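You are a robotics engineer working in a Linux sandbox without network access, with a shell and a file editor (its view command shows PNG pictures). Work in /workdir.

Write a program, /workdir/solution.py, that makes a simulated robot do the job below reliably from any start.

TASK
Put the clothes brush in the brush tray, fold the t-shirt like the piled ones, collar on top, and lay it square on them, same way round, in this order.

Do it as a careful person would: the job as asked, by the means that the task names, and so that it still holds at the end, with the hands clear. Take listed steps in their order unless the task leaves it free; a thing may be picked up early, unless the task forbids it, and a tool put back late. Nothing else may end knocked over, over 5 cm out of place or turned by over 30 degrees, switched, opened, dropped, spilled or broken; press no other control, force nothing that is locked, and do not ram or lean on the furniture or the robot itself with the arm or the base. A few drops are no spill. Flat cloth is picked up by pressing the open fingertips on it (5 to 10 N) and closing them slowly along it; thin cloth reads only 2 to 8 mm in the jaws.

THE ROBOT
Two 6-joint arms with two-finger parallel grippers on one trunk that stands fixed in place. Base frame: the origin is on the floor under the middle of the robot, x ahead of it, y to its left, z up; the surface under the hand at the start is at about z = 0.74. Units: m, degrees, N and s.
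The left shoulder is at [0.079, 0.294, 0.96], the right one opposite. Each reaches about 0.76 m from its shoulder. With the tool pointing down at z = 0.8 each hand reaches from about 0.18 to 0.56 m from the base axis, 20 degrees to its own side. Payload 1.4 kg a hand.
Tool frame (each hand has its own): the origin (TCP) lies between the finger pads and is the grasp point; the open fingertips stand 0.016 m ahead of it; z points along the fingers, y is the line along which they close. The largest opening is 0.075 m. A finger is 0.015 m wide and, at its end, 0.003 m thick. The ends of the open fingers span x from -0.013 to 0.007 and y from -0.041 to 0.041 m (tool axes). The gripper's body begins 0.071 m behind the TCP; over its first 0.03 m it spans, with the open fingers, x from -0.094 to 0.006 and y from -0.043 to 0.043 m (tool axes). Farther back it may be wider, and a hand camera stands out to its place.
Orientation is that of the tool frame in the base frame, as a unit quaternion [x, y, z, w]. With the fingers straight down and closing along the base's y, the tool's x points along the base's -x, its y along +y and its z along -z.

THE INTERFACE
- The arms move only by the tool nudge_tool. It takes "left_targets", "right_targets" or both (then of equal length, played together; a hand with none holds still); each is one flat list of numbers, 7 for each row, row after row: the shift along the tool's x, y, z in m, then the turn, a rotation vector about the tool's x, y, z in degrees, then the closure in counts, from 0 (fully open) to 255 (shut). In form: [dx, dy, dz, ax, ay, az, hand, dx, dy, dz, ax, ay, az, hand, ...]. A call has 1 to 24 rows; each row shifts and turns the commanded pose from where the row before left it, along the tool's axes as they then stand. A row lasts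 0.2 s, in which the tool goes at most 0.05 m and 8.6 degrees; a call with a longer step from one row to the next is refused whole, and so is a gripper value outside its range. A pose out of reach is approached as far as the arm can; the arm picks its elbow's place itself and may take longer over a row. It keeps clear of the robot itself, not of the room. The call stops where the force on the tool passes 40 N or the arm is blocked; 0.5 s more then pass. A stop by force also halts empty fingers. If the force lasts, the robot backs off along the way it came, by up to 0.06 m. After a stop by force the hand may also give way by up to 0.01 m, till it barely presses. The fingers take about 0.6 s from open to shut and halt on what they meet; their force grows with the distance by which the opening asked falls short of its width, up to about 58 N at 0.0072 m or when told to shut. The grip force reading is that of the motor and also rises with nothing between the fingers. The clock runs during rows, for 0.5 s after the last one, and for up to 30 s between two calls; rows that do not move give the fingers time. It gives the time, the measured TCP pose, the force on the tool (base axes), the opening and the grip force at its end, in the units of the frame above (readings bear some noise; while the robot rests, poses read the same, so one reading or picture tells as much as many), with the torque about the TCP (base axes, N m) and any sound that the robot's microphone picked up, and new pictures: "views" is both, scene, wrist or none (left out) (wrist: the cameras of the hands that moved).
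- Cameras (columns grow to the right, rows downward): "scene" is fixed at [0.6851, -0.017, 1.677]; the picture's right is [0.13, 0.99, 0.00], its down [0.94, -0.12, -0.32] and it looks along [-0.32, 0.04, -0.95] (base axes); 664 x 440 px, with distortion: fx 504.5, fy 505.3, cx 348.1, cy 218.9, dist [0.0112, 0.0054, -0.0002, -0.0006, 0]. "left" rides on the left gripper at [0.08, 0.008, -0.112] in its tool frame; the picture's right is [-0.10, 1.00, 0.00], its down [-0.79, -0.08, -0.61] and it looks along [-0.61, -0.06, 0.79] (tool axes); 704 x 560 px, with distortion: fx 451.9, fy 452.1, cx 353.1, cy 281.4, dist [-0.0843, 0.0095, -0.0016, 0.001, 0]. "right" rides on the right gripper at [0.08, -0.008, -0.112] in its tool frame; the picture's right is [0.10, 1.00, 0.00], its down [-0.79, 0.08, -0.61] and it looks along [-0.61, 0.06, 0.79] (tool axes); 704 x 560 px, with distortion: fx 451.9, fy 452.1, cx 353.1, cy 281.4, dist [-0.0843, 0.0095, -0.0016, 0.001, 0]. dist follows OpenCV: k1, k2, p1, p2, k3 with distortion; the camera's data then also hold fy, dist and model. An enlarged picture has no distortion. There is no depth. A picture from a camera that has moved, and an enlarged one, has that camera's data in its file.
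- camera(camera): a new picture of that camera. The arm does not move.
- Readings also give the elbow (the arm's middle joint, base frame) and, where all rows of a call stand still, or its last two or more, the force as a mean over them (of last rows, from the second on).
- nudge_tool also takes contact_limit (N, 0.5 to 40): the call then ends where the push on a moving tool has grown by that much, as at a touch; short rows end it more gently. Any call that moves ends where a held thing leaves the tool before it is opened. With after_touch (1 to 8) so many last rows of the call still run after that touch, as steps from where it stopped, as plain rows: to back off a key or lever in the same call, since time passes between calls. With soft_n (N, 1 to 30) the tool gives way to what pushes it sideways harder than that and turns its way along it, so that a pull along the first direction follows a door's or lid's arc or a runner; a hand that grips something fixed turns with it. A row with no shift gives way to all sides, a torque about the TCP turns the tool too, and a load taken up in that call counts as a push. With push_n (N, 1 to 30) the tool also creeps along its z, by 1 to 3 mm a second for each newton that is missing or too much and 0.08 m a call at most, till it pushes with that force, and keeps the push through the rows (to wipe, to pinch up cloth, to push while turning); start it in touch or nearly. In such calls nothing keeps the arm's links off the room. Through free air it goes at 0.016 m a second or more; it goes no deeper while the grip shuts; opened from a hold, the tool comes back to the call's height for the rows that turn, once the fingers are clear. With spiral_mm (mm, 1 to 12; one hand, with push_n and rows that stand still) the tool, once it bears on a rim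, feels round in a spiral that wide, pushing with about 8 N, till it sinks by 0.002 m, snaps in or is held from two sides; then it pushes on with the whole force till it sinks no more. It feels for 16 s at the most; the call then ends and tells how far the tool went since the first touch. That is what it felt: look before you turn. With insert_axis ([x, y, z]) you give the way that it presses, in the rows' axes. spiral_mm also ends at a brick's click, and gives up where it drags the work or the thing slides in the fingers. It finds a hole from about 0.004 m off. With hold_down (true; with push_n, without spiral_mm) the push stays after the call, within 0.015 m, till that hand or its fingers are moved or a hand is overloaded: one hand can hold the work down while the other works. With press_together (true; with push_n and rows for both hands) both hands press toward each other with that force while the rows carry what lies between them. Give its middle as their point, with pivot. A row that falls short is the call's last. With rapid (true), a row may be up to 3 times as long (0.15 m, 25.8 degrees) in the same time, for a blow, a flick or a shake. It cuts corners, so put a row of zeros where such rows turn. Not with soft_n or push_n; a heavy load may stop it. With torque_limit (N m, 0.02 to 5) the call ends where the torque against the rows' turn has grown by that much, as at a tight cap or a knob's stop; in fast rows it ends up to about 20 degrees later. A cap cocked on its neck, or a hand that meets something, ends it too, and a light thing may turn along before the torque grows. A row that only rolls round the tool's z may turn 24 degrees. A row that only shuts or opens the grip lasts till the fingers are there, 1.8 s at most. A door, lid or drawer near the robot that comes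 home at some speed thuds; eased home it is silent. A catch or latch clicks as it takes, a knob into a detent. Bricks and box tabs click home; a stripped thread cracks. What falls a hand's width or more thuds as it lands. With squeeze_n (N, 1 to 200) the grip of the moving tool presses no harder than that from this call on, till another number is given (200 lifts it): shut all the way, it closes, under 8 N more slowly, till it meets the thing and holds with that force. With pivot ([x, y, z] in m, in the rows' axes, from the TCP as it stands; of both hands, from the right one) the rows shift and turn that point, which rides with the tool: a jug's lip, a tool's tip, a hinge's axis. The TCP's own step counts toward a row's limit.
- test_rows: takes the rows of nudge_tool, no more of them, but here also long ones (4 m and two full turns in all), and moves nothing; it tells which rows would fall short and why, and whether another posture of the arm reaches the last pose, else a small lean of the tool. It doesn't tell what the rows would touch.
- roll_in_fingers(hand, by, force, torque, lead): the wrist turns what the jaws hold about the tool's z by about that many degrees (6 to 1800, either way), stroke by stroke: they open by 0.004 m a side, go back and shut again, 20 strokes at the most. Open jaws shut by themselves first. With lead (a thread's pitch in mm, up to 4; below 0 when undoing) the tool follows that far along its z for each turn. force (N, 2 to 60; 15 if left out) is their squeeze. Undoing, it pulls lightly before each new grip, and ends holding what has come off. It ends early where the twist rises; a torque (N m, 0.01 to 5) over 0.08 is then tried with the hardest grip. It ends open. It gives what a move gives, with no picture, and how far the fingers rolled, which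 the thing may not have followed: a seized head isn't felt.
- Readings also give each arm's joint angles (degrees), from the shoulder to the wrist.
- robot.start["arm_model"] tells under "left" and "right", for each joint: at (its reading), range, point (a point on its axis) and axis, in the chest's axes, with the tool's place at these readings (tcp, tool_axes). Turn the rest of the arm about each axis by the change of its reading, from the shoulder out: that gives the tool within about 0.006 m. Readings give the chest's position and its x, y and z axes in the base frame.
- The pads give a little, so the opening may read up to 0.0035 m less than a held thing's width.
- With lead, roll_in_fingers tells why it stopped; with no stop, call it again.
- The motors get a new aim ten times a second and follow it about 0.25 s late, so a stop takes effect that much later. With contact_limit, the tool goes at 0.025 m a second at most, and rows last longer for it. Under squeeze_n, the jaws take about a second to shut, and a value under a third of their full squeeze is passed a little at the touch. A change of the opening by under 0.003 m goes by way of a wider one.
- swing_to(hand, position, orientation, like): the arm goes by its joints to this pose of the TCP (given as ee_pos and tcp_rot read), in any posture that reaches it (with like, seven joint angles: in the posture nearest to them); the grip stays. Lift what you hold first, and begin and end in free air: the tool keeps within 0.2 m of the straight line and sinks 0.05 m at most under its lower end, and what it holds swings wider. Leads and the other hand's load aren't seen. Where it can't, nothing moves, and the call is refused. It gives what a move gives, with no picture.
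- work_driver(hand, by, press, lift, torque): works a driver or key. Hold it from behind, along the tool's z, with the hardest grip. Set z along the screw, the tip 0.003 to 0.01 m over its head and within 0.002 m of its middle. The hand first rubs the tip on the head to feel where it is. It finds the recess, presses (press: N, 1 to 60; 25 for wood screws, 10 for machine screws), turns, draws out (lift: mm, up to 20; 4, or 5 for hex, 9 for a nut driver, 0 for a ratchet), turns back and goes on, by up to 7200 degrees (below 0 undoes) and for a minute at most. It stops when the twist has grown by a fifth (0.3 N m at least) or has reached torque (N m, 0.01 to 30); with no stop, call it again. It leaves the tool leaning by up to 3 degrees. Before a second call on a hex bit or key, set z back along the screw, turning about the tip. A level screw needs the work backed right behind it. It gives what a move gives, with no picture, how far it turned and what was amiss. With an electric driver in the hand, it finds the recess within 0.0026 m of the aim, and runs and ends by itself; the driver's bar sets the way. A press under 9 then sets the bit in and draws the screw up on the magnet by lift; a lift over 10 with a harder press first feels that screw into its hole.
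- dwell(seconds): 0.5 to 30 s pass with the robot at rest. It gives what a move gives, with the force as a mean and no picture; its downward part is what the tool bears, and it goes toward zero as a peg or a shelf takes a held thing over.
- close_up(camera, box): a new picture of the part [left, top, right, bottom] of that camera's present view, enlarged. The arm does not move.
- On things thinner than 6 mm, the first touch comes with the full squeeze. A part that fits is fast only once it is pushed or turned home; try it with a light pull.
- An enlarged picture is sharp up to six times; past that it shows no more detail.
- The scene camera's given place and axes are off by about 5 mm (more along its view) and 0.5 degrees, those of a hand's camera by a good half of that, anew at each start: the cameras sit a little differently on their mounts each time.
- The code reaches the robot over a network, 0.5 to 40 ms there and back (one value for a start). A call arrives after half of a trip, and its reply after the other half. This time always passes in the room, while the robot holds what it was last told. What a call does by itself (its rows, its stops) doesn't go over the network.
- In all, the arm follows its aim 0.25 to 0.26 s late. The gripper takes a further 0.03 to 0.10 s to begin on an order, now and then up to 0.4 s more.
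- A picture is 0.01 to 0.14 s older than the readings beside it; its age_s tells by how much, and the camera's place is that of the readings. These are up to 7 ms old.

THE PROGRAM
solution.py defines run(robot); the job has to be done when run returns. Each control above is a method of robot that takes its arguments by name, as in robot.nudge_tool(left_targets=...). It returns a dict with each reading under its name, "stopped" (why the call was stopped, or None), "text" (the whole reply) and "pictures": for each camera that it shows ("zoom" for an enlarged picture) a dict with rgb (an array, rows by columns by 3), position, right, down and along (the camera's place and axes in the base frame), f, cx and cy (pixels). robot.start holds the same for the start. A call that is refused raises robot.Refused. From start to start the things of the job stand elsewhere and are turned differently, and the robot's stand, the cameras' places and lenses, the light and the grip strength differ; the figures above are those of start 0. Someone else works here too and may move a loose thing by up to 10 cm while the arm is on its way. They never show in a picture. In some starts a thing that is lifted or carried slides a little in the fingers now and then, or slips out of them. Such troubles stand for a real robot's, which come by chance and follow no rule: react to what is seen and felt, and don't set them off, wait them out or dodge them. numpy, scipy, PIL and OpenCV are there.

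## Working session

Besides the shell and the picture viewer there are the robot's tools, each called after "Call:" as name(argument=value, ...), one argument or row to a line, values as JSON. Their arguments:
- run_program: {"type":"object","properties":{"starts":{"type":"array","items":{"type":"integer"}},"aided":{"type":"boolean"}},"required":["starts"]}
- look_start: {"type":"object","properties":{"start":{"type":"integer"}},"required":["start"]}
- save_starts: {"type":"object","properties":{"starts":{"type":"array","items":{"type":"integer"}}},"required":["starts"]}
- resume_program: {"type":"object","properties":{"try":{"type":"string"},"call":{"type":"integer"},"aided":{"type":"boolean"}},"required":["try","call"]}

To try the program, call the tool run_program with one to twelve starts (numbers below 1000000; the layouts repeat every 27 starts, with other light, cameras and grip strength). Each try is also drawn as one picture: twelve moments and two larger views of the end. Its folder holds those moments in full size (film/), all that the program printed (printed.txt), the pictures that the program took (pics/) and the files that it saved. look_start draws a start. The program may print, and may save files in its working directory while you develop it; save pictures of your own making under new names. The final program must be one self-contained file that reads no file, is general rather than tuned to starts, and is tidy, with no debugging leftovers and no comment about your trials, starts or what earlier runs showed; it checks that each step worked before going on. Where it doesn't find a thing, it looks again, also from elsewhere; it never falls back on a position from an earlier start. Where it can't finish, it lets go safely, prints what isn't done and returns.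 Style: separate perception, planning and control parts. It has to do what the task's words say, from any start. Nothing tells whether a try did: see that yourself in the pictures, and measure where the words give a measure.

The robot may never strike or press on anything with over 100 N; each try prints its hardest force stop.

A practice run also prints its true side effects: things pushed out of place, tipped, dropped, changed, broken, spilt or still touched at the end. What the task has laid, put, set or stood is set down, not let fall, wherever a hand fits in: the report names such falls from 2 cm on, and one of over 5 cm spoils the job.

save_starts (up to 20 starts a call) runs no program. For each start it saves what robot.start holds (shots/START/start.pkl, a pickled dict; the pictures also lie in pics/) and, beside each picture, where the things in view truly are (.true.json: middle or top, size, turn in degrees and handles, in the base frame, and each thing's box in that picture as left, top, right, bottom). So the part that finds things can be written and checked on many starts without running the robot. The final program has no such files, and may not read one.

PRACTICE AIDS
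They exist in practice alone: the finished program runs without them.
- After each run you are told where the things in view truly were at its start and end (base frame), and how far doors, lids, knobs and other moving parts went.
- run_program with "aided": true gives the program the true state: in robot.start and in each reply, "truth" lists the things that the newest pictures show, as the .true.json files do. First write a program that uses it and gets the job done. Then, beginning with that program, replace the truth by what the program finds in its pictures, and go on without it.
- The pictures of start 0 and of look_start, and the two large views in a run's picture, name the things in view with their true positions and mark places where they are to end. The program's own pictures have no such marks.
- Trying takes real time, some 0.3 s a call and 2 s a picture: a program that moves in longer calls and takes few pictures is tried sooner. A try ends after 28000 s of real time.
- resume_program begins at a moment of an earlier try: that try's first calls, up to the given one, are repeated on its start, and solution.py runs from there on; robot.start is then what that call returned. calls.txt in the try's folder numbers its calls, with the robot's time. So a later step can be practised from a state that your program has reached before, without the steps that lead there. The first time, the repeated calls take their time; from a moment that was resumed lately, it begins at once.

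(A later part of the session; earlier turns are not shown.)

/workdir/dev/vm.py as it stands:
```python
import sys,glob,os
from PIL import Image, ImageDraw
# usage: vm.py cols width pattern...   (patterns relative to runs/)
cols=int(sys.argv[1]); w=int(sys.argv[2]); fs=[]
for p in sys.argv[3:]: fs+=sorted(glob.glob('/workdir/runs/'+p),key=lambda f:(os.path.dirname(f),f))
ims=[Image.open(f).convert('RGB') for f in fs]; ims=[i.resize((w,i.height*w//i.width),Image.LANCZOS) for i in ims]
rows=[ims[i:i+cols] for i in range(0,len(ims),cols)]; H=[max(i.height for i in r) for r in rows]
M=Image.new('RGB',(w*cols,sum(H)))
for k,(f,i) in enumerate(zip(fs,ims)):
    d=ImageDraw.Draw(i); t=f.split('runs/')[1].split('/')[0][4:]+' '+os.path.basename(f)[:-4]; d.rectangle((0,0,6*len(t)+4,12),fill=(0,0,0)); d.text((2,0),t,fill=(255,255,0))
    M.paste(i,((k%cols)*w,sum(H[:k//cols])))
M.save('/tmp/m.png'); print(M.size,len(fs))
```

Call:
run_program(
  starts=[4,7,13,16,18,21],
  aided=true,
)

```text
start 4: the program ran to its end; ended at 24 s after 27 calls; force stops 0; side effects: none; picture: runs/023_start4/film.png
truly, at the start (base frame, m): clothes brush middle [0.52, 0.09, 0.761], turned -25.0 degrees; brush tray top [0.721, -0.203, 0.744], turned -82.0 degrees; purple t-shirt middle [0.519, 0.19, 0.742], its own corners (two of the hem, then the upper outer ends) [[0.259, 0.008, 0.742], [0.259, 0.372, 0.743], [0.646, 0.465, 0.743], [0.646, -0.085, 0.743]], the middle of its top edge [0.743, 0.19, 0.742], 100% lying open; folded purple t-shirt middle [0.378, -0.247, 0.792], turned -90.0 degrees; folded purple t-shirt middle [0.378, -0.246, 0.771], turned -88.0 degrees; folded purple t-shirt middle [0.382, -0.253, 0.75], turned -91.0 degrees
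truly, at the end (base frame, m): clothes brush middle [0.732, -0.19, 0.761], turned 91.0 degrees; brush tray top [0.733, -0.199, 0.744], turned -83.0 degrees; purple t-shirt middle [0.507, 0.177, 0.742], its own corners (two of the hem, then the upper outer ends) [[0.244, 0.009, 0.742], [0.262, 0.373, 0.742], [0.645, 0.443, 0.742], [0.619, -0.102, 0.742]], the middle of its top edge [0.727, 0.164, 0.742], 100% lying open; folded purple t-shirt middle [0.378, -0.247, 0.792], turned -90.0 degrees; folded purple t-shirt middle [0.378, -0.246, 0.771], turned -88.0 degrees; folded purple t-shirt middle [0.382, -0.253, 0.75], turned -91.0 degrees
ewlook<sight
     find ['BRUSH'] (0.533 0.090 -25.0) -> (0.536 0.098 -23.8) [0.84]
[14] nudge <move<pick_brush<brush_to_tray t=10.9 real=48 
       r [0.545 0.104 0.781] e[3 1 3] a2 F[-4 -4  0] gap 0.0642
[15] nudge <move<set_gap<pick_brush t=13.4 real=116 
       r [0.546 0.106 0.782] e[5 2 4] a2 F[6 6 1] gap 0.0441
[16] nudge <move<brush_to_tray<stow_brush t=16.2 real=134 
       r [ 0.705 -0.038  0.82 ] e[-4 -2 -5] a2 F[-4 -1 -1] gap 0.0432
[17] cam scene <_newlook<brush_to_tray
        TRUE clothes brush {'centre': [0.696, -0.054, 0.791], 'yaw': 26.0, 'tilt': 28}
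        TRUE purple t-shirt {'centre': [0.507, 0.177, 0.742], 'corners': [[0.262, 0.373, 0.742], [0.244, 0.009, 0.742], [0.619, -0.102, 0.742], [0.645, 0.443, 0.742]], 'top_z': 0.746, 'own_corners': [[0.244, 0.009, 0.742], [0.262, 0.373, 0.742], [0.645, 0.443, 0.742], [0.619, -0.102, 0.742]], 'neck': [0.727, 0.164, 0.742]}
     find ['TRAY'] (0.739 -0.208 98.4) -> (0.738 -0.194 97.6) [0.84]
[18] nudge <move<brush_to_tray<stow_brush t=18.0 real=138 
       r [ 0.751 -0.181  0.829] e[ 2 -3  4] a3 F[-10  -2   1] gap 0.0417
[19] cam scene <_newlook<brush_to_tray
        TRUE clothes brush {'centre': [0.749, -0.203, 0.805], 'yaw': 64.0, 'tilt': 32}
     find ['TRAY'] (0.739 -0.208 98.4) -> None None
[20] cam right <_newlook<brush_to_tray
        TRUE clothes brush {'centre': [0.748, -0.202, 0.804], 'yaw': 64.0, 'tilt': 31}
     find ['TRAY'] (0.749 -0.178 96.2) -> None None
[21] nudge <move<set_brush_down<brush_to_tray t=18.9 real=143 
       r [ 0.741 -0.176  0.809] e[-6 -1 -5] a2 F[4 0 0] gap 0.0417
[22] nudge <move<set_brush_down<brush_to_tray t=19.9 real=145 
       r [ 0.768 -0.174  0.813] e[14  2 23] a5 F[-6 -1  8] gap 0.0417
[23] nudge <move<set_gap<set_brush_down t=21.6 real=147 
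       r [ 0.763 -0.175  0.804] e[ 9  2 14] a3 F[-1  1  0] gap 0.0576 right hand out of reach, approached as far as the arm can: row 1 (row 1: the arm is stretched; short by 0.0 m and 3.0 degrees)
[24] nudge <move<rise<stow_brush t=22.6 real=149 
       r [ 0.752 -0.177  0.865] e[-11  -2 -15] a0 F[9 0 1] gap 0.0578
[25] swing <fly<park<stow_brush t=24.0 real=151 
       r [ 0.244 -0.544  0.95 ] e[ 4 -4  0] a2 F[ 3 -2  0] gap 0.0578
[26] cam scene <_newlook<locate
        TRUE clothes brush {'centre': [0.732, -0.19, 0.761], 'yaw': 91.0, 'tilt': 0}
     find ['TRAY'] (0.739 -0.208 98.4) -> (0.751 -0.203 97.4) [0.81]
[27] cam scene <_newlook<locate
     find ['BRUSH'] (0.520 -0.060 0.0) -> (0.749 -0.192 -89.0) [0.97]

start 7: the program ran to its end; ended at 40 s after 49 calls; force stops 0; side effects: none; picture: runs/023_start7/film.png
truly, at the start (base frame, m): clothes brush middle [0.517, 0.097, 0.761], turned -12.0 degrees; brush tray top [0.658, -0.208, 0.744], turned -121.0 degrees; purple t-shirt middle [0.519, 0.19, 0.742], its own corners (two of the hem, then the upper outer ends) [[0.259, 0.008, 0.742], [0.259, 0.372, 0.743], [0.646, 0.465, 0.743], [0.646, -0.085, 0.743]], the middle of its top edge [0.743, 0.19, 0.742], 100% lying open; folded purple t-shirt middle [0.383, -0.24, 0.792], turned -88.0 degrees; folded purple t-shirt middle [0.384, -0.238, 0.771], turned -87.0 degrees; folded purple t-shirt middle [0.388, -0.245, 0.75], turned -90.0 degrees
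truly, at the end (base frame, m): clothes brush middle [0.656, -0.209, 0.761], turned 51.0 degrees; brush tray top [0.658, -0.208, 0.744], turned -121.0 degrees; purple t-shirt middle [0.519, 0.19, 0.742], its own corners (two of the hem, then the upper outer ends) [[0.259, 0.008, 0.742], [0.259, 0.372, 0.742], [0.646, 0.465, 0.742], [0.646, -0.085, 0.742]], the middle of its top edge [0.743, 0.19, 0.742], 100% lying open; folded purple t-shirt middle [0.383, -0.24, 0.792], turned -88.0 degrees; folded purple t-shirt middle [0.384, -0.238, 0.771], turned -87.0 degrees; folded purple t-shirt middle [0.388, -0.245, 0.75], turned -90.0 degrees
4) -> None None
[29] nudge <move<set_brush_down<brush_to_tray t=23.2 real=104 
       r [ 0.666 -0.2    0.824] e[ 2 -2  2] a1 F[-1  0  0] gap 0.0424
[30] nudge <move<set_brush_down<brush_to_tray t=24.8 real=107 
       r [ 0.662 -0.2    0.788] e[ 0 -1  5] a1 F[-10  -2   4] gap 0.0418
[31] nudge <move<set_gap<set_brush_down t=26.0 real=108 
       r [ 0.663 -0.199  0.785] e[1 0 2] a1 F[-8 -1  0] gap 0.0576
[32] nudge <move<rise<stow_brush t=27.1 real=110 
       r [ 0.666 -0.2    0.878] e[ 4 -1 -2] a1 F[-2  0 -1] gap 0.0576
[33] swing <fly<park<stow_brush t=28.6 real=111 
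       r [ 0.24  -0.538  0.95 ] e[0 2 0] a2 F[ 1 -2  2] gap 0.0576
[34] cam scene <_newlook<locate
        TRUE clothes brush {'centre': [0.656, -0.209, 0.761], 'yaw': 51.0, 'tilt': 0}
     find ['TRAY'] (0.663 -0.200 58.4) -> None None
[35] swing <fly<locate<stow_brush t=30.1 real=115 
       r [ 0.571 -0.214  0.934] e[6 2 4] a2 F[-7 -1 -2] gap 0.0576
[36] cam right <_newlook<locate
     find ['TRAY'] (0.663 -0.200 58.4) -> (0.699 -0.201 58.0) [0.56]
[37] swing <fly<park<locate t=31.6 real=118 
       r [ 0.236 -0.537  0.951] e[-4  3  1] a2 F[ 1 -2  1] gap 0.0576
[38] cam scene <_newlook<locate
     find ['BRUSH'] (0.520 -0.060 0.0) -> (0.660 -0.201 49.7) [0.96]
[39] swing <fly<sight<brush_to_tray t=33.3 real=121 
       r [ 0.643 -0.234  0.897] e[-6  0 -3] a2 F[-6 -1  0] gap 0.0576
[40] nudge <move<sight<brush_to_tray t=34.2 real=123 
       r [ 0.646 -0.235  0.857] e[-4 -2  0] a1 F[0 0 2] gap 0.0751
[41] cam right <_newlook<sight
     find ['TRAY'] (0.699 -0.201 58.0) -> (0.685 -0.171 61.4) [0.51]
[42] nudge <move<rise<brush_to_tray t=35.0 real=125 
       r [ 0.652 -0.234  0.877] e[ 3 -1 -3] a1 F[ 1  0 -3] gap 0.0751
[43] swing <fly<sight<pick_brush t=36.1 real=126 
       r [ 0.648 -0.212  0.907] e[10  3  7] a3 F[-7 -1 -1] gap 0.0751
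[44] nudge <move<sight<pick_brush t=37.1 real=127 
       r [ 0.626 -0.217  0.821] e[-13  -1  -9] a3 F[10  1 -1] gap 0.0751
[45] cam right <_newlook<sight
     find ['BRUSH'] (0.660 -0.201 49.7) -> (0.694 -0.180 52.0) [0.85]
[46] nudge <move<rise<stow_brush t=38.1 real=130 
       r [ 0.646 -0.213  0.884] e[7 2 4] a2 F[-7 -1  0] gap 0.0751
[47] swing <fly<park<stow_brush t=39.6 real=132 
       r [ 0.239 -0.538  0.952] e[-1  2  2] a1 F[ 1 -2  1] gap 0.0751
[48] cam scene <_newlook<locate
     find ['TRAY'] (0.699 -0.201 58.0) -> (0.663 -0.200 59.0) [0.51]
[49] cam scene <_newlook<locate
     find ['BRUSH'] (0.520 -0.060 0.0) -> (0.660 -0.201 49.7) [0.96]

start 13: the program ran to its end; ended at 27 s after 30 calls; force stops 0; side effects: none; picture: runs/023_start13/film.png
truly, at the start (base frame, m): clothes brush middle [0.47, 0.04, 0.761], turned -25.0 degrees; brush tray top [0.586, -0.294, 0.744], turned -65.0 degrees; purple t-shirt middle [0.469, 0.14, 0.742], its own corners (two of the hem, then the upper outer ends) [[0.209, -0.042, 0.742], [0.209, 0.322, 0.743], [0.596, 0.415, 0.743], [0.596, -0.135, 0.743]], the middle of its top edge [0.693, 0.14, 0.742], 100% lying open; folded purple t-shirt middle [0.327, -0.315, 0.792], turned -89.0 degrees; folded purple t-shirt middle [0.328, -0.314, 0.771], turned -88.0 degrees; folded purple t-shirt middle [0.331, -0.321, 0.75], turned -91.0 degrees; brush tray middle [0.586, -0.294, 0.752], turned -65.0 degrees
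truly, at the end (base frame, m): clothes brush middle [0.585, -0.294, 0.761], turned -63.0 degrees; brush tray top [0.586, -0.294, 0.744], turned -65.0 degrees; purple t-shirt middle [0.469, 0.14, 0.742], its own corners (two of the hem, then the upper outer ends) [[0.209, -0.042, 0.742], [0.209, 0.322, 0.742], [0.596, 0.415, 0.742], [0.596, -0.135, 0.742]], the middle of its top edge [0.693, 0.14, 0.742], 100% lying open; folded purple t-shirt middle [0.327, -0.315, 0.792], turned -89.0 degrees; folded purple t-shirt middle [0.328, -0.314, 0.771], turned -88.0 degrees; folded purple t-shirt middle [0.331, -0.321, 0.75], turned -91.0 degrees
k_brush<brush_to_tray t=10.3 real=23 
       r [0.469 0.031 0.776] e[-2 -2  3] a1 F[-1  0  1] gap 0.0638
[15] nudge <move<set_gap<pick_brush t=13.4 real=72 
       r [0.475 0.036 0.774] e[4 3 1] a2 F[6 5 3] gap 0.0415
[16] nudge <move<brush_to_tray<stow_brush t=15.6 real=96 
       r [ 0.563 -0.131  0.823] e[-1 -2 -2] a0 F[3 2 0] gap 0.0415
[17] cam scene <_newlook<brush_to_tray
        TRUE clothes brush {'centre': [0.562, -0.129, 0.81], 'yaw': -45.0, 'tilt': 1}
        TRUE purple t-shirt {'centre': [0.469, 0.14, 0.742], 'corners': [[0.596, 0.415, 0.742], [0.209, 0.322, 0.742], [0.209, -0.042, 0.742], [0.596, -0.135, 0.742]], 'top_z': 0.746, 'own_corners': [[0.209, -0.042, 0.742], [0.209, 0.322, 0.742], [0.596, 0.415, 0.742], [0.596, -0.135, 0.742]], 'neck': [0.693, 0.14, 0.742]}
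     find ['TRAY'] (0.581 -0.295 115.7) -> (0.572 -0.277 117.6) [0.55]
[18] nudge <move<brush_to_tray<stow_brush t=17.4 real=102 
       r [ 0.582 -0.297  0.82 ] e[-4 -2 -5] a1 F[10  1 -1] gap 0.0415
[19] cam scene <_newlook<brush_to_tray
        TRUE clothes brush {'centre': [0.581, -0.295, 0.806], 'yaw': -63.0, 'tilt': 1}
     find ['TRAY'] (0.581 -0.295 115.7) -> None None
[20] cam right <_newlook<brush_to_tray
     find ['TRAY'] (0.587 -0.294 116.3) -> None None
[21] nudge <move<set_brush_down<brush_to_tray t=18.2 real=106 
       r [ 0.589 -0.295  0.81 ] e[-1 -3  1] a0 F[-9 -1  0] gap 0.0415
[22] nudge <move<set_brush_down<brush_to_tray t=19.3 real=109 
       r [ 0.586 -0.295  0.773] e[-2 -3  3] a1 F[3 1 6] gap 0.0415
[23] nudge <move<set_gap<set_brush_down t=21.7 real=112 
       r [ 0.586 -0.297  0.774] e[-2 -5  4] a1 F[0 0 0] gap 0.0575
[24] nudge <move<rise<stow_brush t=22.8 real=113 
       r [ 0.594 -0.292  0.877] e[ 6  0 -3] a1 F[ 2  0 -1] gap 0.0575
[25] swing <fly<park<stow_brush t=24.2 real=116 
       r [ 0.234 -0.539  0.95 ] e[-6  1  0] a3 F[ 2 -2  1] gap 0.0575
[26] cam scene <_newlook<locate
        TRUE clothes brush {'centre': [0.585, -0.294, 0.761], 'yaw': -63.0, 'tilt': 0}
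     find ['TRAY'] (0.581 -0.295 115.7) -> None None
[27] swing <fly<locate<stow_brush t=25.6 real=119 
       r [ 0.481 -0.295  0.93 ] e[0 1 0] a1 F[-5  0 -2] gap 0.0575
[28] cam right <_newlook<locate
     find ['TRAY'] (0.581 -0.295 115.7) -> (0.582 -0.296 113.4) [0.59]
[29] swing <fly<park<locate t=27.1 real=122 
       r [ 0.24  -0.542  0.95 ] e[ 0 -2  0] a1 F[ 2 -3  1] gap 0.0575
[30] cam scene <_newlook<locate
     find ['BRUSH'] (0.520 -0.060 0.0) -> (0.580 -0.295 -63.1) [0.96]

start 16: the program ran to its end; ended at 102 s after 115 calls; force stops 0; side effects: none; picture: runs/023_start16/film.png
truly, at the start (base frame, m): clothes brush middle [0.47, 0.037, 0.761], turned -14.0 degrees; brush tray top [0.659, -0.282, 0.744], turned -106.0 degrees; purple t-shirt middle [0.469, 0.14, 0.742], its own corners (two of the hem, then the upper outer ends) [[0.209, -0.042, 0.742], [0.209, 0.322, 0.743], [0.596, 0.415, 0.743], [0.596, -0.135, 0.743]], the middle of its top edge [0.693, 0.14, 0.742], 100% lying open; folded purple t-shirt middle [0.331, -0.314, 0.792], turned -88.0 degrees; folded purple t-shirt middle [0.332, -0.312, 0.771], turned -87.0 degrees; folded purple t-shirt middle [0.336, -0.319, 0.75], turned -90.0 degrees; brush tray middle [0.659, -0.282, 0.752], turned -106.0 degrees
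truly, at the end (base frame, m): clothes brush middle [0.713, -0.354, 0.761], turned 48.0 degrees; brush tray top [0.701, -0.38, 0.744], turned -115.0 degrees; purple t-shirt middle [0.469, 0.14, 0.742], its own corners (two of the hem, then the upper outer ends) [[0.209, -0.042, 0.742], [0.209, 0.322, 0.743], [0.596, 0.415, 0.743], [0.596, -0.135, 0.743]], the middle of its top edge [0.693, 0.14, 0.742], 100% lying open; folded purple t-shirt middle [0.331, -0.314, 0.792], turned -88.0 degrees; folded purple t-shirt middle [0.332, -0.312, 0.771], turned -87.0 degrees; folded purple t-shirt middle [0.336, -0.319, 0.75], turned -90.0 degrees
] a1 F[-2  0 -1] gap 0.0432
[95] nudge <move<set_brush_down<brush_to_tray t=85.8 real=191 
       r [ 0.697 -0.375  0.787] e[ 8  0 11] a2 F[-9  1  6] gap 0.0428
[96] nudge <move<set_gap<set_brush_down t=86.9 real=192 
       r [ 0.69  -0.374  0.779] e[1 1 2] a1 F[ 3 -1  1] gap 0.0583
[97] nudge <move<rise<stow_brush t=88.0 real=193 
       r [ 0.695 -0.376  0.881] e[ 6 -2  1] a1 F[ 0  0 -2] gap 0.0583
[98] swing <fly<park<stow_brush t=89.5 real=195 
       r [ 0.241 -0.54   0.948] e[ 1  0 -2] a1 F[ 0  1 -1] gap 0.0583
[99] cam scene <_newlook<locate
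        TRUE clothes brush {'centre': [0.713, -0.354, 0.761], 'yaw': 48.0, 'tilt': 0}
     find ['TRAY'] (0.718 -0.422 64.2) -> None None
[100] swing <fly<locate<stow_brush t=91.1 real=198 
       r [ 0.618 -0.402  0.933] e[-2  2  3] a1 F[-7  1  0] gap 0.0583
[101] cam right <_newlook<locate
        TRUE brush tray {'centre': [0.701, -0.38, 0.752], 'yaw': -115.0, 'tilt': 0}
     find ['TRAY'] (0.718 -0.422 64.2) -> None None
[102] swing <fly<park<locate t=92.6 real=202 
       r [ 0.238 -0.539  0.948] e[-2  1 -2] a1 F[ 2  0 -2] gap 0.0583
[103] swing <fly<locate<stow_brush t=94.2 real=204 
       r [ 0.714 -0.404  0.922] e[-5  3 -8] a2 F[8 0 1] gap 0.0583
[104] cam right <_newlook<locate
     find ['TRAY'] (0.718 -0.422 64.2) -> None None
[105] swing <fly<park<locate t=95.9 real=207 
       r [ 0.242 -0.544  0.948] e[ 2 -4 -2] a1 F[ 2 -2  0] gap 0.0583
[106] swing <fly<locate<stow_brush t=97.1 real=210 
       r [ 0.523 -0.401  0.932] e[3 0 2] a1 F[-6  1 -2] gap 0.0583
[107] cam right <_newlook<locate
     find ['TRAY'] (0.718 -0.422 64.2) -> (0.568 -0.476 -3.4) [0.67]
[108] swing <fly<park<locate t=98.4 real=213 
       r [ 0.237 -0.538  0.95 ] e[-3  2  0] a1 F[ 2 -2  1] gap 0.0583
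[109] cam scene <_newlook<locate
     find ['BRUSH'] (0.520 -0.060 0.0) -> (0.711 -0.360 48.4) [0.95]
[110] swing <fly<park<stow_brush t=99.4 real=216 
       l [0.24  0.539 0.95 ] e[ 0 -1  0] a0 F[1 0 0] gap 0.0751
[111] cam scene <_newlook<locate
     find ['TRAY'] (0.568 -0.476 -3.4) -> None None
[112] swing <fly<locate<stow_brush t=100.6 real=218 
       r [ 0.476 -0.443  0.931] e[2 0 1] a1 F[-4  3 -2] gap 0.0583
[113] cam right <_newlook<locate
     find ['TRAY'] (0.568 -0.476 -3.4) -> (0.707 -0.393 62.0) [0.67]
[114] swing <fly<park<locate t=101.8 real=221 
       r [ 0.24  -0.541  0.949] e[ 0 -1 -1] a1 F[ 1 -3  0] gap 0.0583
[115] cam scene <_newlook<locate
     find ['BRUSH'] (0.520 -0.060 0.0) -> (0.712 -0.360 48.2) [0.94]

start 18: the program ran to its end; ended at 76 s after 70 calls; force stops 0; side effects: none; picture: runs/023_start18/film.png
truly, at the start (base frame, m): clothes brush middle [0.47, 0.14, 0.761], turned -25.0 degrees; brush tray top [0.621, -0.244, 0.744], turned -101.0 degrees; purple t-shirt middle [0.469, 0.24, 0.742], its own corners (two of the hem, then the upper outer ends) [[0.209, 0.058, 0.742], [0.209, 0.422, 0.743], [0.596, 0.515, 0.743], [0.596, -0.035, 0.743]], the middle of its top edge [0.693, 0.24, 0.742], 100% lying open; folded purple t-shirt middle [0.333, -0.228, 0.792], turned -91.0 degrees; folded purple t-shirt middle [0.331, -0.228, 0.771], turned -90.0 degrees; folded purple t-shirt middle [0.336, -0.235, 0.75], turned -92.0 degrees
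truly, at the end (base frame, m): clothes brush middle [0.635, -0.252, 0.761], turned 76.0 degrees; brush tray top [0.622, -0.244, 0.744], turned -101.0 degrees; purple t-shirt middle [0.475, 0.242, 0.742], its own corners (two of the hem, then the upper outer ends) [[0.225, 0.051, 0.742], [0.211, 0.416, 0.742], [0.595, 0.516, 0.741], [0.601, -0.027, 0.742]], the middle of its top edge [0.698, 0.247, 0.742], 100% lying open; folded purple t-shirt middle [0.333, -0.228, 0.792], turned -91.0 degrees; folded purple t-shirt middle [0.331, -0.228, 0.771], turned -90.0 degrees; folded purple t-shirt middle [0.336, -0.235, 0.75], turned -92.0 degrees
h_to_tray<stow_brush t=65.9 real=297 
       r [ 0.601 -0.091  0.83 ] e[9 2 5] a3 F[-4 -2  0] gap 0.0417 stops so far: 1
[57] cam scene <_newlook<brush_to_tray
        TRUE clothes brush {'centre': [0.574, -0.112, 0.792], 'yaw': 46.0, 'tilt': 3}
        TRUE purple t-shirt {'centre': [0.475, 0.242, 0.742], 'corners': [[0.595, 0.516, 0.741], [0.211, 0.416, 0.742], [0.225, 0.051, 0.742], [0.601, -0.027, 0.742]], 'top_z': 0.749, 'own_corners': [[0.225, 0.051, 0.742], [0.211, 0.416, 0.742], [0.595, 0.516, 0.741], [0.601, -0.027, 0.742]], 'neck': [0.698, 0.247, 0.742]}
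     find ['TRAY'] (0.625 -0.237 79.0) -> (0.625 -0.237 79.0) [0.51]
[58] nudge <move<brush_to_tray<stow_brush t=67.7 real=303 
       r [ 0.637 -0.241  0.828] e[ 3 -3  3] a2 F[-8 -1  0] gap 0.0417 stops so far: 1
[59] cam scene <_newlook<brush_to_tray
        TRUE clothes brush {'centre': [0.63, -0.255, 0.809], 'yaw': 74.0, 'tilt': 9}
     find ['TRAY'] (0.625 -0.237 79.0) -> None None
[60] cam right <_newlook<brush_to_tray
     find ['TRAY'] (0.634 -0.239 81.4) -> (0.632 -0.242 79.7) [0.64]
[61] nudge <move<set_brush_down<brush_to_tray t=68.5 real=308 
       r [ 0.624 -0.239  0.799] e[-8 -3 -6] a2 F[10  0 -3] gap 0.0417 stops so far: 1
[62] nudge <move<set_brush_down<brush_to_tray t=69.4 real=310 
       r [ 0.642 -0.238  0.783] e[ 2 -2  3] a1 F[-9  0  1] gap 0.0417 stops so far: 1
[63] nudge <move<set_gap<set_brush_down t=70.5 real=311 
       r [ 0.643 -0.238  0.783] e[ 3 -2  2] a1 F[7 0 4] gap 0.0577 stops so far: 1
[64] nudge <move<rise<stow_brush t=71.6 real=313 
       r [ 0.644 -0.238  0.876] e[ 4 -1 -4] a1 F[ 1  1 -2] gap 0.0577 stops so far: 1
[65] swing <fly<park<stow_brush t=73.1 real=315 
       r [ 0.241 -0.542  0.951] e[ 1 -2  1] a2 F[ 2 -3  1] gap 0.0577 stops so far: 1
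[66] cam scene <_newlook<locate
        TRUE clothes brush {'centre': [0.635, -0.252, 0.761], 'yaw': 76.0, 'tilt': 0}
     find ['TRAY'] (0.625 -0.237 79.0) -> None None
[67] swing <fly<locate<stow_brush t=74.5 real=317 
       r [ 0.529 -0.246  0.931] e[4 2 1] a1 F[-7  0 -1] gap 0.0577 stops so far: 1
[68] cam right <_newlook<locate
        TRUE brush tray {'centre': [0.622, -0.244, 0.752], 'yaw': -101.0, 'tilt': 0}
     find ['TRAY'] (0.625 -0.237 79.0) -> (0.637 -0.238 79.7) [0.61]
[69] swing <fly<park<locate t=76.0 real=320 
       r [ 0.237 -0.538  0.95 ] e[-3  2  0] a1 F[ 3 -3  0] gap 0.0577 stops so far: 1
[70] cam scene <_newlook<locate
     find ['BRUSH'] (0.520 -0.060 0.0) -> (0.637 -0.242 75.4) [0.94]

start 21: the program crashed; ended at 31 s after 34 calls; force stops 0; side effects: vt pile tipped; vt pile on the floor; vt pile was pushed out of place; picture: runs/023_start21/film.png
truly, at the start (base frame, m): clothes brush middle [0.468, 0.157, 0.761], turned -9.0 degrees; brush tray top [0.556, -0.198, 0.744], turned -83.0 degrees; purple t-shirt middle [0.469, 0.24, 0.742], its own corners (two of the hem, then the upper outer ends) [[0.209, 0.058, 0.742], [0.209, 0.422, 0.743], [0.596, 0.515, 0.743], [0.596, -0.035, 0.743]], the middle of its top edge [0.693, 0.24, 0.742], 100% lying open; folded purple t-shirt middle [0.328, -0.216, 0.792], turned -92.0 degrees; folded purple t-shirt middle [0.325, -0.217, 0.771], turned -91.0 degrees; folded purple t-shirt middle [0.331, -0.225, 0.75], turned -94.0 degrees; brush tray middle [0.556, -0.198, 0.752], turned -83.0 degrees
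truly, at the end (base frame, m): clothes brush middle [0.374, -0.39, 0.757], turned -2.0 degrees; brush tray top [0.556, -0.198, 0.744], turned -83.0 degrees; purple t-shirt middle [0.469, 0.24, 0.742], its own corners (two of the hem, then the upper outer ends) [[0.209, 0.058, 0.742], [0.209, 0.422, 0.742], [0.596, 0.515, 0.742], [0.596, -0.035, 0.743]], the middle of its top edge [0.693, 0.24, 0.742], 100% lying open; folded purple t-shirt middle [0.318, -0.247, 0.771], turned -95.0 degrees; folded purple t-shirt middle [0.326, -0.245, 0.75], turned -96.0 degrees; brush tray middle [0.556, -0.198, 0.752], turned -83.0 degrees
391  0.772] e[1 0 3] a0 F[-2  1  6] gap 0.0418 heard: thud
[23] nudge <move<set_gap<set_brush_down t=22.2 real=91 
       r [ 0.387 -0.39   0.771] e[1 0 2] a0 F[-1  0  1] gap 0.0577
[24] nudge <move<rise<stow_brush t=23.3 real=93 
       r [ 0.394 -0.393  0.881] e[ 8 -2  1] a2 F[ 0  0 -2] gap 0.0577
[25] swing <fly<park<stow_brush t=24.4 real=94 
       r [ 0.247 -0.547  0.95 ] e[ 7 -7  0] a3 F[-3  3 -1] gap 0.0577
[26] cam scene <_newlook<locate
        TRUE clothes brush {'centre': [0.374, -0.39, 0.757], 'yaw': -2.0, 'tilt': 0}
     find ['TRAY'] (0.402 -0.391 1.6) -> None None
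[27] swing <fly<locate<stow_brush t=25.6 real=97 
       r [ 0.302 -0.364  0.929] e[-4  1 -1] a2 F[ 2 -1  1] gap 0.0577
[28] cam right <_newlook<locate
     find ['TRAY'] (0.402 -0.391 1.6) -> None None
[29] swing <fly<park<locate t=26.8 real=100 
       r [ 0.242 -0.544  0.95 ] e[ 2 -4  0] a1 F[-3  3 -2] gap 0.0577
[30] swing <fly<locate<stow_brush t=28.0 real=102 
       r [ 0.401 -0.37   0.93 ] e[-3  1  0] a1 F[-5  2 -1] gap 0.0577
[31] cam right <_newlook<locate
     find ['TRAY'] (0.402 -0.391 1.6) -> None None
[32] swing <fly<park<locate t=29.2 real=105 
       r [ 0.242 -0.544  0.949] e[ 2 -4 -1] a1 F[ 2 -4  1] gap 0.0577
   REFUSED swing_to it found no way there; nothing moved
[33] nudge <move<fly<locate t=30.8 real=107 
       r [ 0.214 -0.373  0.932] e[  5 -17   2] a1 F[ 1 -1  1] gap 0.0577 right hand out of reach, approached as far as the arm can: row 5 (row 5: the arm would meet the robot's body; short by 0.017 m and 2.0 degrees)
Traceback (most recent call last):
  File "solution.py", line 691, in run
    def run(robot): _run(_Spy(robot))
                    ~~~~^^^^^^^^^^^^^
  File "solution.py", line 625, in run
    job.stow_brush()
    ~~~~~~~~~~~~~~^^
  File "solution.py", line 534, in stow_brush
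    self.tray = self.locate("tray", TRAY, self.tray, 0.15, 90)
                ~~~~~~~~~~~^^^^^^^^^^^^^^^^^^^^^^^^^^^^^^^^^^^
  File "solution.py", line 506, in locate
    rig.fly(hand, spot - 0.1 * towards(azimuth), tool(azimuth, 15))
    ~~~~~~~^^^^^^^^^^^^^^^^^^^^^^^^^^^^^^^^^^^^^^^^^^^^^^^^^^^^^^^^
  File "solution.py", line 471, in fly
    raise Failed(f"the {hand.name} arm was stopped on its way")
<run_path>.Failed: the right arm was stopped on its way
```

```bash
cd /workdir; ls runs/023_start21 | tr '\n' ' '; grep -h "find \['TRAY\|TRUE brush tray" runs/023_start16/printed.txt | head -20; python3 dev/vm.py 4 480 '023_start4/v004*.jpg' '023_start7/v00[4-7]*.jpg' '023_start13/v004*.jpg' '023_start16/v00[4-7]*.jpg' '023_start18/v00[4-7]*.jpg' '023_start21/v004*.jpg'
```

```text
calls.txt film film.png pics printed.txt solution.py v003_scene.jpg v003_scene.pkl v004_scene.jpg v004_scene.pkl v005_scene.jpg v005_scene.pkl v006_scene.jpg v006_scene.pkl v009_right.jpg v009_right.pkl v013_right.jpg v013_right.pkl v017_scene.jpg v017_scene.pkl v019_scene.jpg v019_scene.pkl v020_right.jpg v020_right.pkl v026_scene.jpg v026_scene.pkl v028_right.jpg v028_right.pkl v031_right.jpg v031_right.pkl      find ['TRAY'] (0.620 -0.220 90.0) -> (0.660 -0.292 74.4) [0.64]
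        TRUE brush tray {'centre': [0.659, -0.282, 0.752], 'yaw': -106.0, 'tilt': 0}
     find ['TRAY'] (0.660 -0.292 74.4) -> (0.657 -0.283 71.0) [0.96]
     find ['TRAY'] (0.660 -0.292 74.4) -> None None
     find ['TRAY'] (0.660 -0.292 74.4) -> (0.660 -0.289 76.7) [0.74]
     find ['TRAY'] (0.657 -0.283 71.0) -> None None
     find ['TRAY'] (0.660 -0.292 74.4) -> None None
     find ['TRAY'] (0.660 -0.292 74.4) -> (0.611 -0.177 50.1) [0.51]
     find ['TRAY'] (0.611 -0.177 50.1) -> None None
        TRUE brush tray {'centre': [0.662, -0.282, 0.752], 'yaw': -107.0, 'tilt': 0}
     find ['TRAY'] (0.611 -0.177 50.1) -> None None
     find ['TRAY'] (0.611 -0.177 50.1) -> None None
     find ['TRAY'] (0.611 -0.177 50.1) -> None None
     find ['TRAY'] (0.611 -0.177 50.1) -> (0.664 -0.290 71.5) [0.51]
     find ['TRAY'] (0.664 -0.290 71.5) -> (0.658 -0.280 69.1) [0.98]
        TRUE brush tray {'centre': [0.677, -0.329, 0.783], 'yaw': -116.0, 'tilt': 16}
     find ['TRAY'] (0.664 -0.290 71.5) -> None None
        TRUE brush tray {'centre': [0.692, -0.375, 0.785], 'yaw': -111.0, 'tilt': 17}
     find ['TRAY'] (0.664 -0.290 71.5) -> None None
     find ['TRAY'] (0.658 -0.280 69.1) -> None None
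(1920, 954) 12
```

View /tmp/m.png

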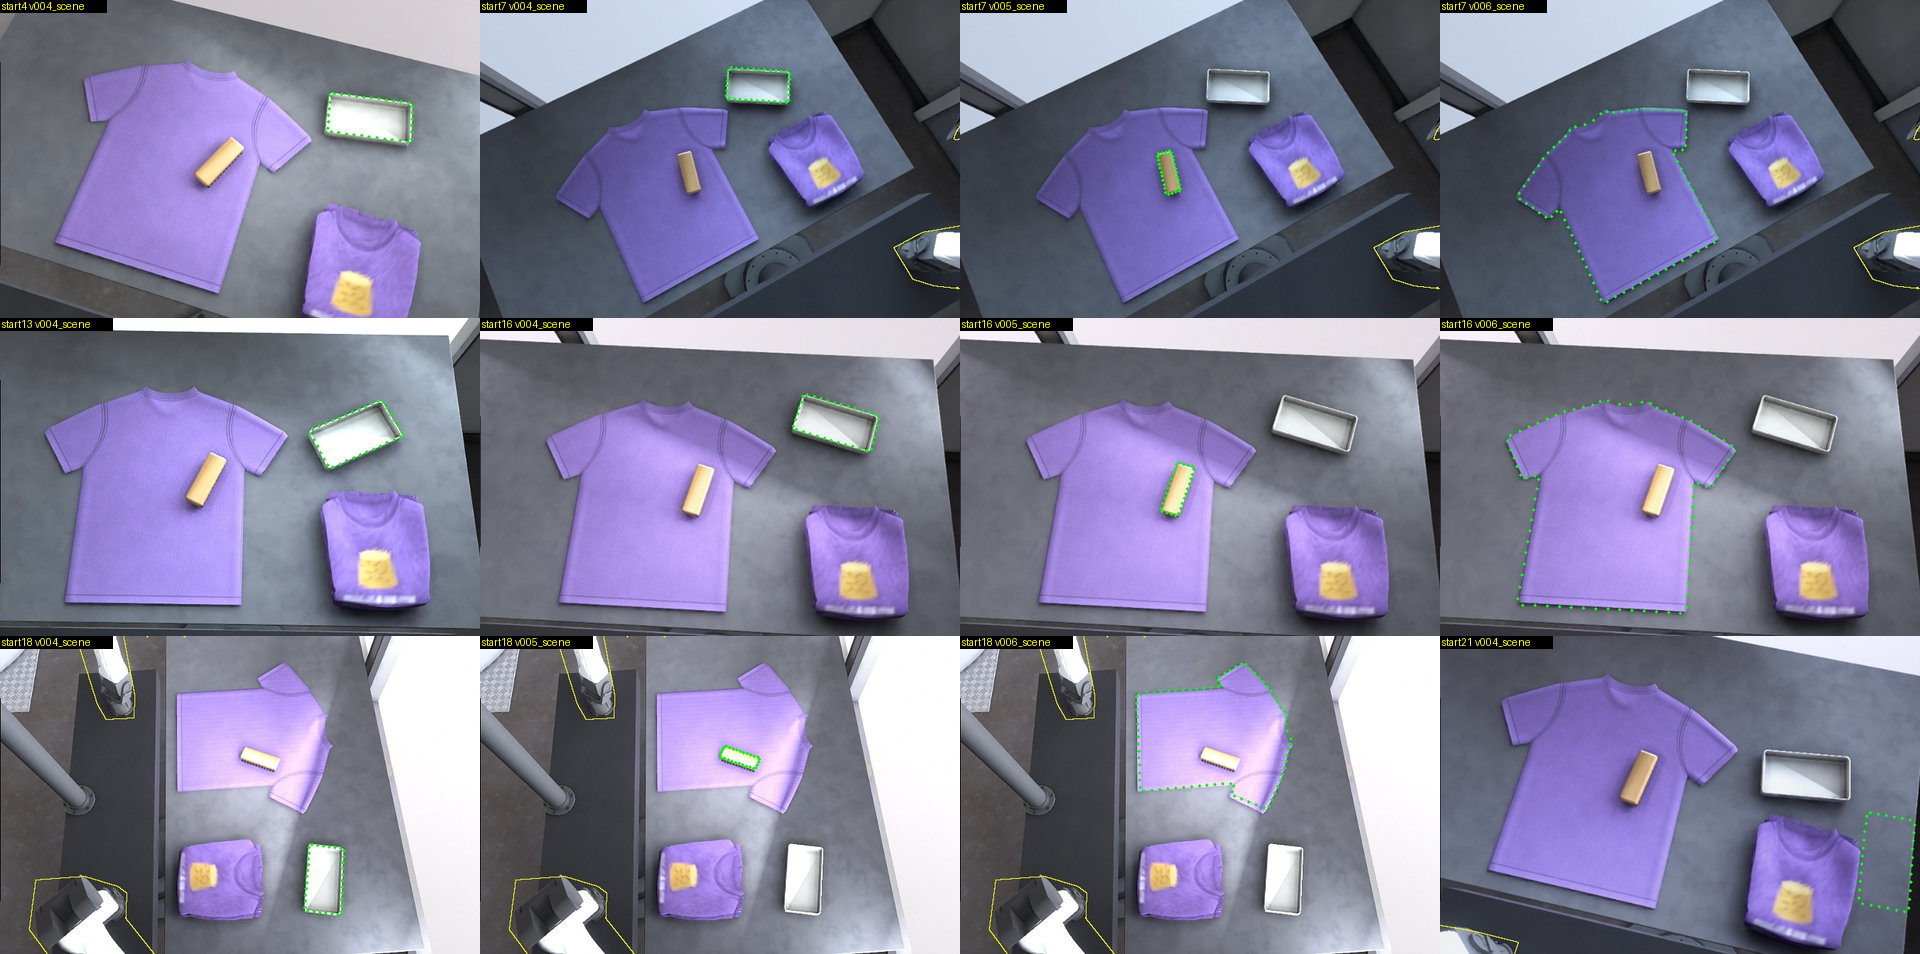

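```bash
cd /workdir; for s in 18 7; do echo == $s; grep -v "TRUE purple" runs/023_start$s/printed.txt | sed -n 14,75p | cut -c1-170; done; python3 dev/vm.py 6 320 '023_start4/v*right.jpg' '023_start7/v*right.jpg' '023_start13/v*right.jpg' '023_start18/v*right.jpg' '023_start18/v*left.jpg' '023_start16/v0[0-2]*right.jpg'
```

```text
== 18
     find ['SHIRT'] (0.250 0.200 0.0) -> (0.212 0.252 1.6) [0.7]
[7] swing <fly<sight<brush_to_tray t=5.4 real=13 
       r [ 0.61  -0.281  0.902] e[ 5 -3  2] a2 F[-6  1  0] gap 0.0751
[8] nudge <move<sight<brush_to_tray t=6.1 real=14 
       r [ 0.596 -0.279  0.859] e[-8 -1 -5] a3 F[ 9 -1  0] gap 0.0751
[9] cam right <_newlook<sight
        TRUE brush tray {'centre': [0.621, -0.244, 0.752], 'yaw': -101.0, 'tilt': 0}
     find ['TRAY'] (0.625 -0.237 79.0) -> (0.635 -0.241 81.4) [0.82]
[10] nudge <move<rise<brush_to_tray t=6.9 real=17 
       r [ 0.609 -0.28   0.88 ] e[ 4 -2  0] a1 F[-4  0  0] gap 0.0751
[11] swing <fly<sight<pick_brush t=8.6 real=19 
       r [0.439 0.151 0.901] e[-5  1  1] a3 F[-2 -4  0] gap 0.0751
[12] nudge <move<sight<pick_brush t=9.5 real=20 
       r [0.436 0.144 0.827] e[-7 -6 -4] a3 F[4 5 0] gap 0.0751
[13] cam right <_newlook<sight
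     find ['BRUSH'] (0.471 0.152 -25.0) -> (0.490 0.149 -21.8) [0.86]
[14] nudge <move<pick_brush<brush_to_tray t=11.1 real=47 
       r [0.501 0.163 0.809] e[ 6 10 26] a5 F[-4  0 14] gap 0.0639 right hand out of reach, approached as far as the arm can: row 5 (row 5: the arm is stretched; short by
[15] nudge <move<set_gap<pick_brush t=15.6 real=140 
       r [0.5   0.158 0.799] e[ -2  -5 -10] a2 F[-1  0  5] gap 0.0
[16] nudge <move<set_gap<pick_brush t=17.4 real=154 
       r [0.501 0.16  0.801] e[ 0 -4 -8] a1 F[-1  1 -1] gap 0.0605 right hand out of reach, approached as far as the arm can: row 1 (row 1: the arm is stretched; short by
[17] nudge <move<rise<stow_brush t=18.3 real=155 
       r [0.498 0.161 0.868] e[ -3   1 -12] a2 F[-4 -3 -4] gap 0.0605
[18] swing <fly<park<stow_brush t=20.2 real=158 
       r [ 0.448 -0.655  0.917] e[ 208 -115  -33] a8 F[-3 -2  0] gap 0.0605
[19] cam scene <_newlook<locate
        TRUE clothes brush {'centre': [0.494, 0.172, 0.761], 'yaw': -27.0, 'tilt': 0}
     find ['TRAY'] (0.625 -0.237 79.0) -> (0.625 -0.238 79.7) [0.55]
[20] cam scene <_newlook<locate
     find ['BRUSH'] (0.520 -0.060 0.0) -> (0.495 0.185 -26.7) [0.96]
[21] swing <fly<sight<pick_brush t=22.0 real=163 
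       l [0.498 0.181 0.901] e[ 3 -4  1] a1 F[-8  3 -3] gap 0.075
[22] nudge <move<sight<pick_brush t=22.9 real=164 
       l [0.491 0.185 0.839] e[-4  0  4] a1 F[-1  1  1] gap 0.075
[23] cam left <_newlook<sight
     find ['BRUSH'] (0.495 0.185 -26.7) -> (0.495 0.174 -25.6) [0.98]
[24] nudge <move<pick_brush<brush_to_middle t=24.3 real=167 
       l [0.497 0.175 0.775] e[-2  1  4] a1 F[-2  0  3] gap 0.0642
[25] nudge <move<set_gap<pick_brush t=27.0 real=185 
       l [0.498 0.175 0.773] e[0 0 2] a0 F[ 2 -1  1] gap 0.0417
[26] nudge <move<brush_to_middle<stow_brush t=29.1 real=194 
       l [0.417 0.043 0.822] e[-3  3 -3] a2 F[ 6 -4 -1] gap 0.0417
[27] nudge <move<set_brush_down<brush_to_middle t=29.9 real=196 
       l [0.42  0.039 0.809] e[-2  1  3] a1 F[0 0 0] gap 0.0417
[28] nudge <move<set_brush_down<brush_to_middle t=31.0 real=203 
       l [0.418 0.04  0.772] e[-3  1  4] a1 F[ 0 -1  5] gap 0.0417
[29] nudge <move<set_gap<set_brush_down t=32.9 real=217 
       l [0.418 0.04  0.772] e[-3  1  5] a1 F[0 0 0] gap 0.0577
[30] nudge <move<rise<stow_brush t=34.0 real=220 
       l [0.426 0.035 0.876] e[ 5 -4 -4] a1 F[ 2 -1 -1] gap 0.0577
[31] swing <fly<park<stow_brush t=35.7 real=223 
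       l [0.238 0.538 0.949] e[-2 -2 -1] a2 F[2 4 1] gap 0.0577
[32] cam scene <_newlook<locate
        TRUE clothes brush {'centre': [0.417, 0.039, 0.758], 'yaw': 19.0, 'tilt': 3}
     find ['TRAY'] (0.625 -0.238 79.7) -> (0.625 -0.237 79.7) [0.55]
[33] cam scene <_newlook<locate
     find ['BRUSH'] (0.520 -0.060 0.0) -> (0.417 0.047 17.8) [0.84]
[34] swing <fly<sight<brush_to_tray t=37.5 real=229 
       r [ 0.611 -0.281  0.902] e[ 6 -2  2] a3 F[1 1 2] gap 0.0605
[35] nudge <move<sight<brush_to_tray t=38.8 real=230 
       r [ 0.608 -0.281  0.869] e[ 3 -2  5] a3 F[1 0 1] gap 0.0748
== 7
     find ['SHIRT'] (0.250 0.200 0.0) -> (0.257 0.201 0.0) [0.85]
[7] swing <fly<sight<brush_to_tray t=5.3 real=12 
       r [ 0.624 -0.228  0.9  ] e[0 0 0] a1 F[-6  0 -1] gap 0.0749
[8] nudge <move<sight<brush_to_tray t=6.0 real=13 
       r [ 0.616 -0.227  0.863] e[-8  1 -2] a2 F[1 1 2] gap 0.0749
[9] cam right <_newlook<sight
        TRUE brush tray {'centre': [0.658, -0.208, 0.752], 'yaw': -121.0, 'tilt': 0}
     find ['TRAY'] (0.663 -0.200 58.4) -> (0.555 -0.177 64.6) [0.57]
[10] nudge <move<rise<sight t=6.8 real=17 
       r [ 0.627 -0.226  0.879] e[ 2  1 -1] a1 F[-3  0 -1] gap 0.0749
[11] swing <fly<sight<brush_to_tray t=7.7 real=18 
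       r [ 0.54  -0.22   0.898] e[ 4 -3 -2] a2 F[6 1 0] gap 0.0749
[12] nudge <move<sight<brush_to_tray t=8.4 real=19 
       r [ 0.53  -0.22   0.865] e[-6 -2  2] a2 F[-1  0  1] gap 0.0749
[13] cam right <_newlook<sight
     find ['TRAY'] (0.555 -0.177 64.6) -> (0.567 -0.179 91.0) [0.55]
[14] nudge <move<rise<sight t=9.2 real=23 
       r [ 0.538 -0.218  0.877] e[ 2 -1 -3] a1 F[ 1  0 -2] gap 0.0749
[15] swing <fly<sight<brush_to_tray t=10.2 real=25 
       r [ 0.573 -0.227  0.898] e[ 5 -2 -2] a2 F[-6  0 -1] gap 0.0749
[16] nudge <move<sight<brush_to_tray t=10.9 real=26 
       r [ 0.578 -0.224  0.866] e[10  0  3] a2 F[-3  0  0] gap 0.0749
[17] cam right <_newlook<sight
     find ['TRAY'] (0.567 -0.179 91.0) -> (0.696 -0.157 60.4) [0.64]
[18] nudge <move<rise<brush_to_tray t=11.7 real=30 
       r [ 0.565 -0.226  0.878] e[-3 -1 -2] a1 F[7 1 1] gap 0.0749
[19] swing <fly<sight<pick_brush t=13.3 real=33 
       r [0.487 0.101 0.901] e[-5 -1  1] a3 F[-5 -5 -1] gap 0.0749
[20] nudge <move<sight<pick_brush t=14.3 real=34 
       r [0.483 0.093 0.821] e[-10  -8  -9] a4 F[ 6  6 -1] gap 0.0749
[21] cam right <_newlook<sight
     find ['BRUSH'] (0.519 0.106 -13.0) -> (0.507 0.100 -11.4) [0.61]
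[22] nudge <move<pick_brush<brush_to_tray t=15.4 real=38 
       r [0.517 0.108 0.789] e[2 1 2] a1 F[-6 -5  0] gap 0.0642
[23] nudge <move<set_gap<pick_brush t=18.1 real=81 
       r [0.517 0.107 0.788] e[2 0 1] a1 F[3 3 1] gap 0.0426
[24] nudge <move<brush_to_tray<stow_brush t=20.1 real=93 
       r [ 0.641 -0.047  0.83 ] e[7 0 5] a3 F[-8 -4  0] gap 0.0425
[25] cam scene <_newlook<brush_to_tray
        TRUE clothes brush {'centre': [0.627, -0.065, 0.785], 'yaw': 20.0, 'tilt': 5}
     find ['TRAY'] (0.663 -0.200 58.4) -> None None
[26] nudge <move<brush_to_tray<stow_brush t=22.4 real=100 
       r [ 0.663 -0.201  0.822] e[-1 -1 -3] a1 F[-5 -1 -2] gap 0.0424
[27] cam scene <_newlook<brush_to_tray
        TRUE clothes brush {'centre': [0.655, -0.213, 0.794], 'yaw': 50.0, 'tilt': 12}
     find ['TRAY'] (0.663 -0.200 58.4) -> (0.667 -0.200 61.1) [0.85]
[28] cam right <_newlook<brush_to_tray
        TRUE clothes brush {'centre': [0.655, -0.213, 0.795], 'yaw': 50.0, 'tilt': 12}
     find ['TRAY'] (0.663 -0.200 58.4) -> None None
[29] nudge <move<set_brush_down<brush_to_tray t=23.2 real=104 
       r [ 0.666 -0.2    0.824] e[ 2 -2  2] a1 F[-1  0  0] gap 0.0424
[30] nudge <move<set_brush_down<brush_to_tray t=24.8 real=107 
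       r [ 0.662 -0.2    0.788] e[ 0 -1  5] a1 F[-10  -2   4] gap 0.0418
[31] nudge <move<set_gap<set_brush_down t=26.0 real=108 
       r [ 0.663 -0.199  0.785] e[1 0 2] a1 F[-8 -1  0] gap 0.0576
[32] nudge <move<rise<stow_brush t=27.1 real=110 
       r [ 0.666 -0.2    0.878] e[ 4 -1 -2] a1 F[-2  0 -1] gap 0.0576
[33] swing <fly<park<stow_brush t=28.6 real=111 
       r [ 0.24  -0.538  0.95 ] e[0 2 0] a2 F[ 1 -2  2] gap 0.0576
[34] cam scene <_newlook<locate
        TRUE clothes brush {'centre': [0.656, -0.209, 0.761], 'yaw': 51.0, 'tilt': 0}
     find ['TRAY'] (0.663 -0.200 58.4) -> None None
(1920, 1270) 28
```

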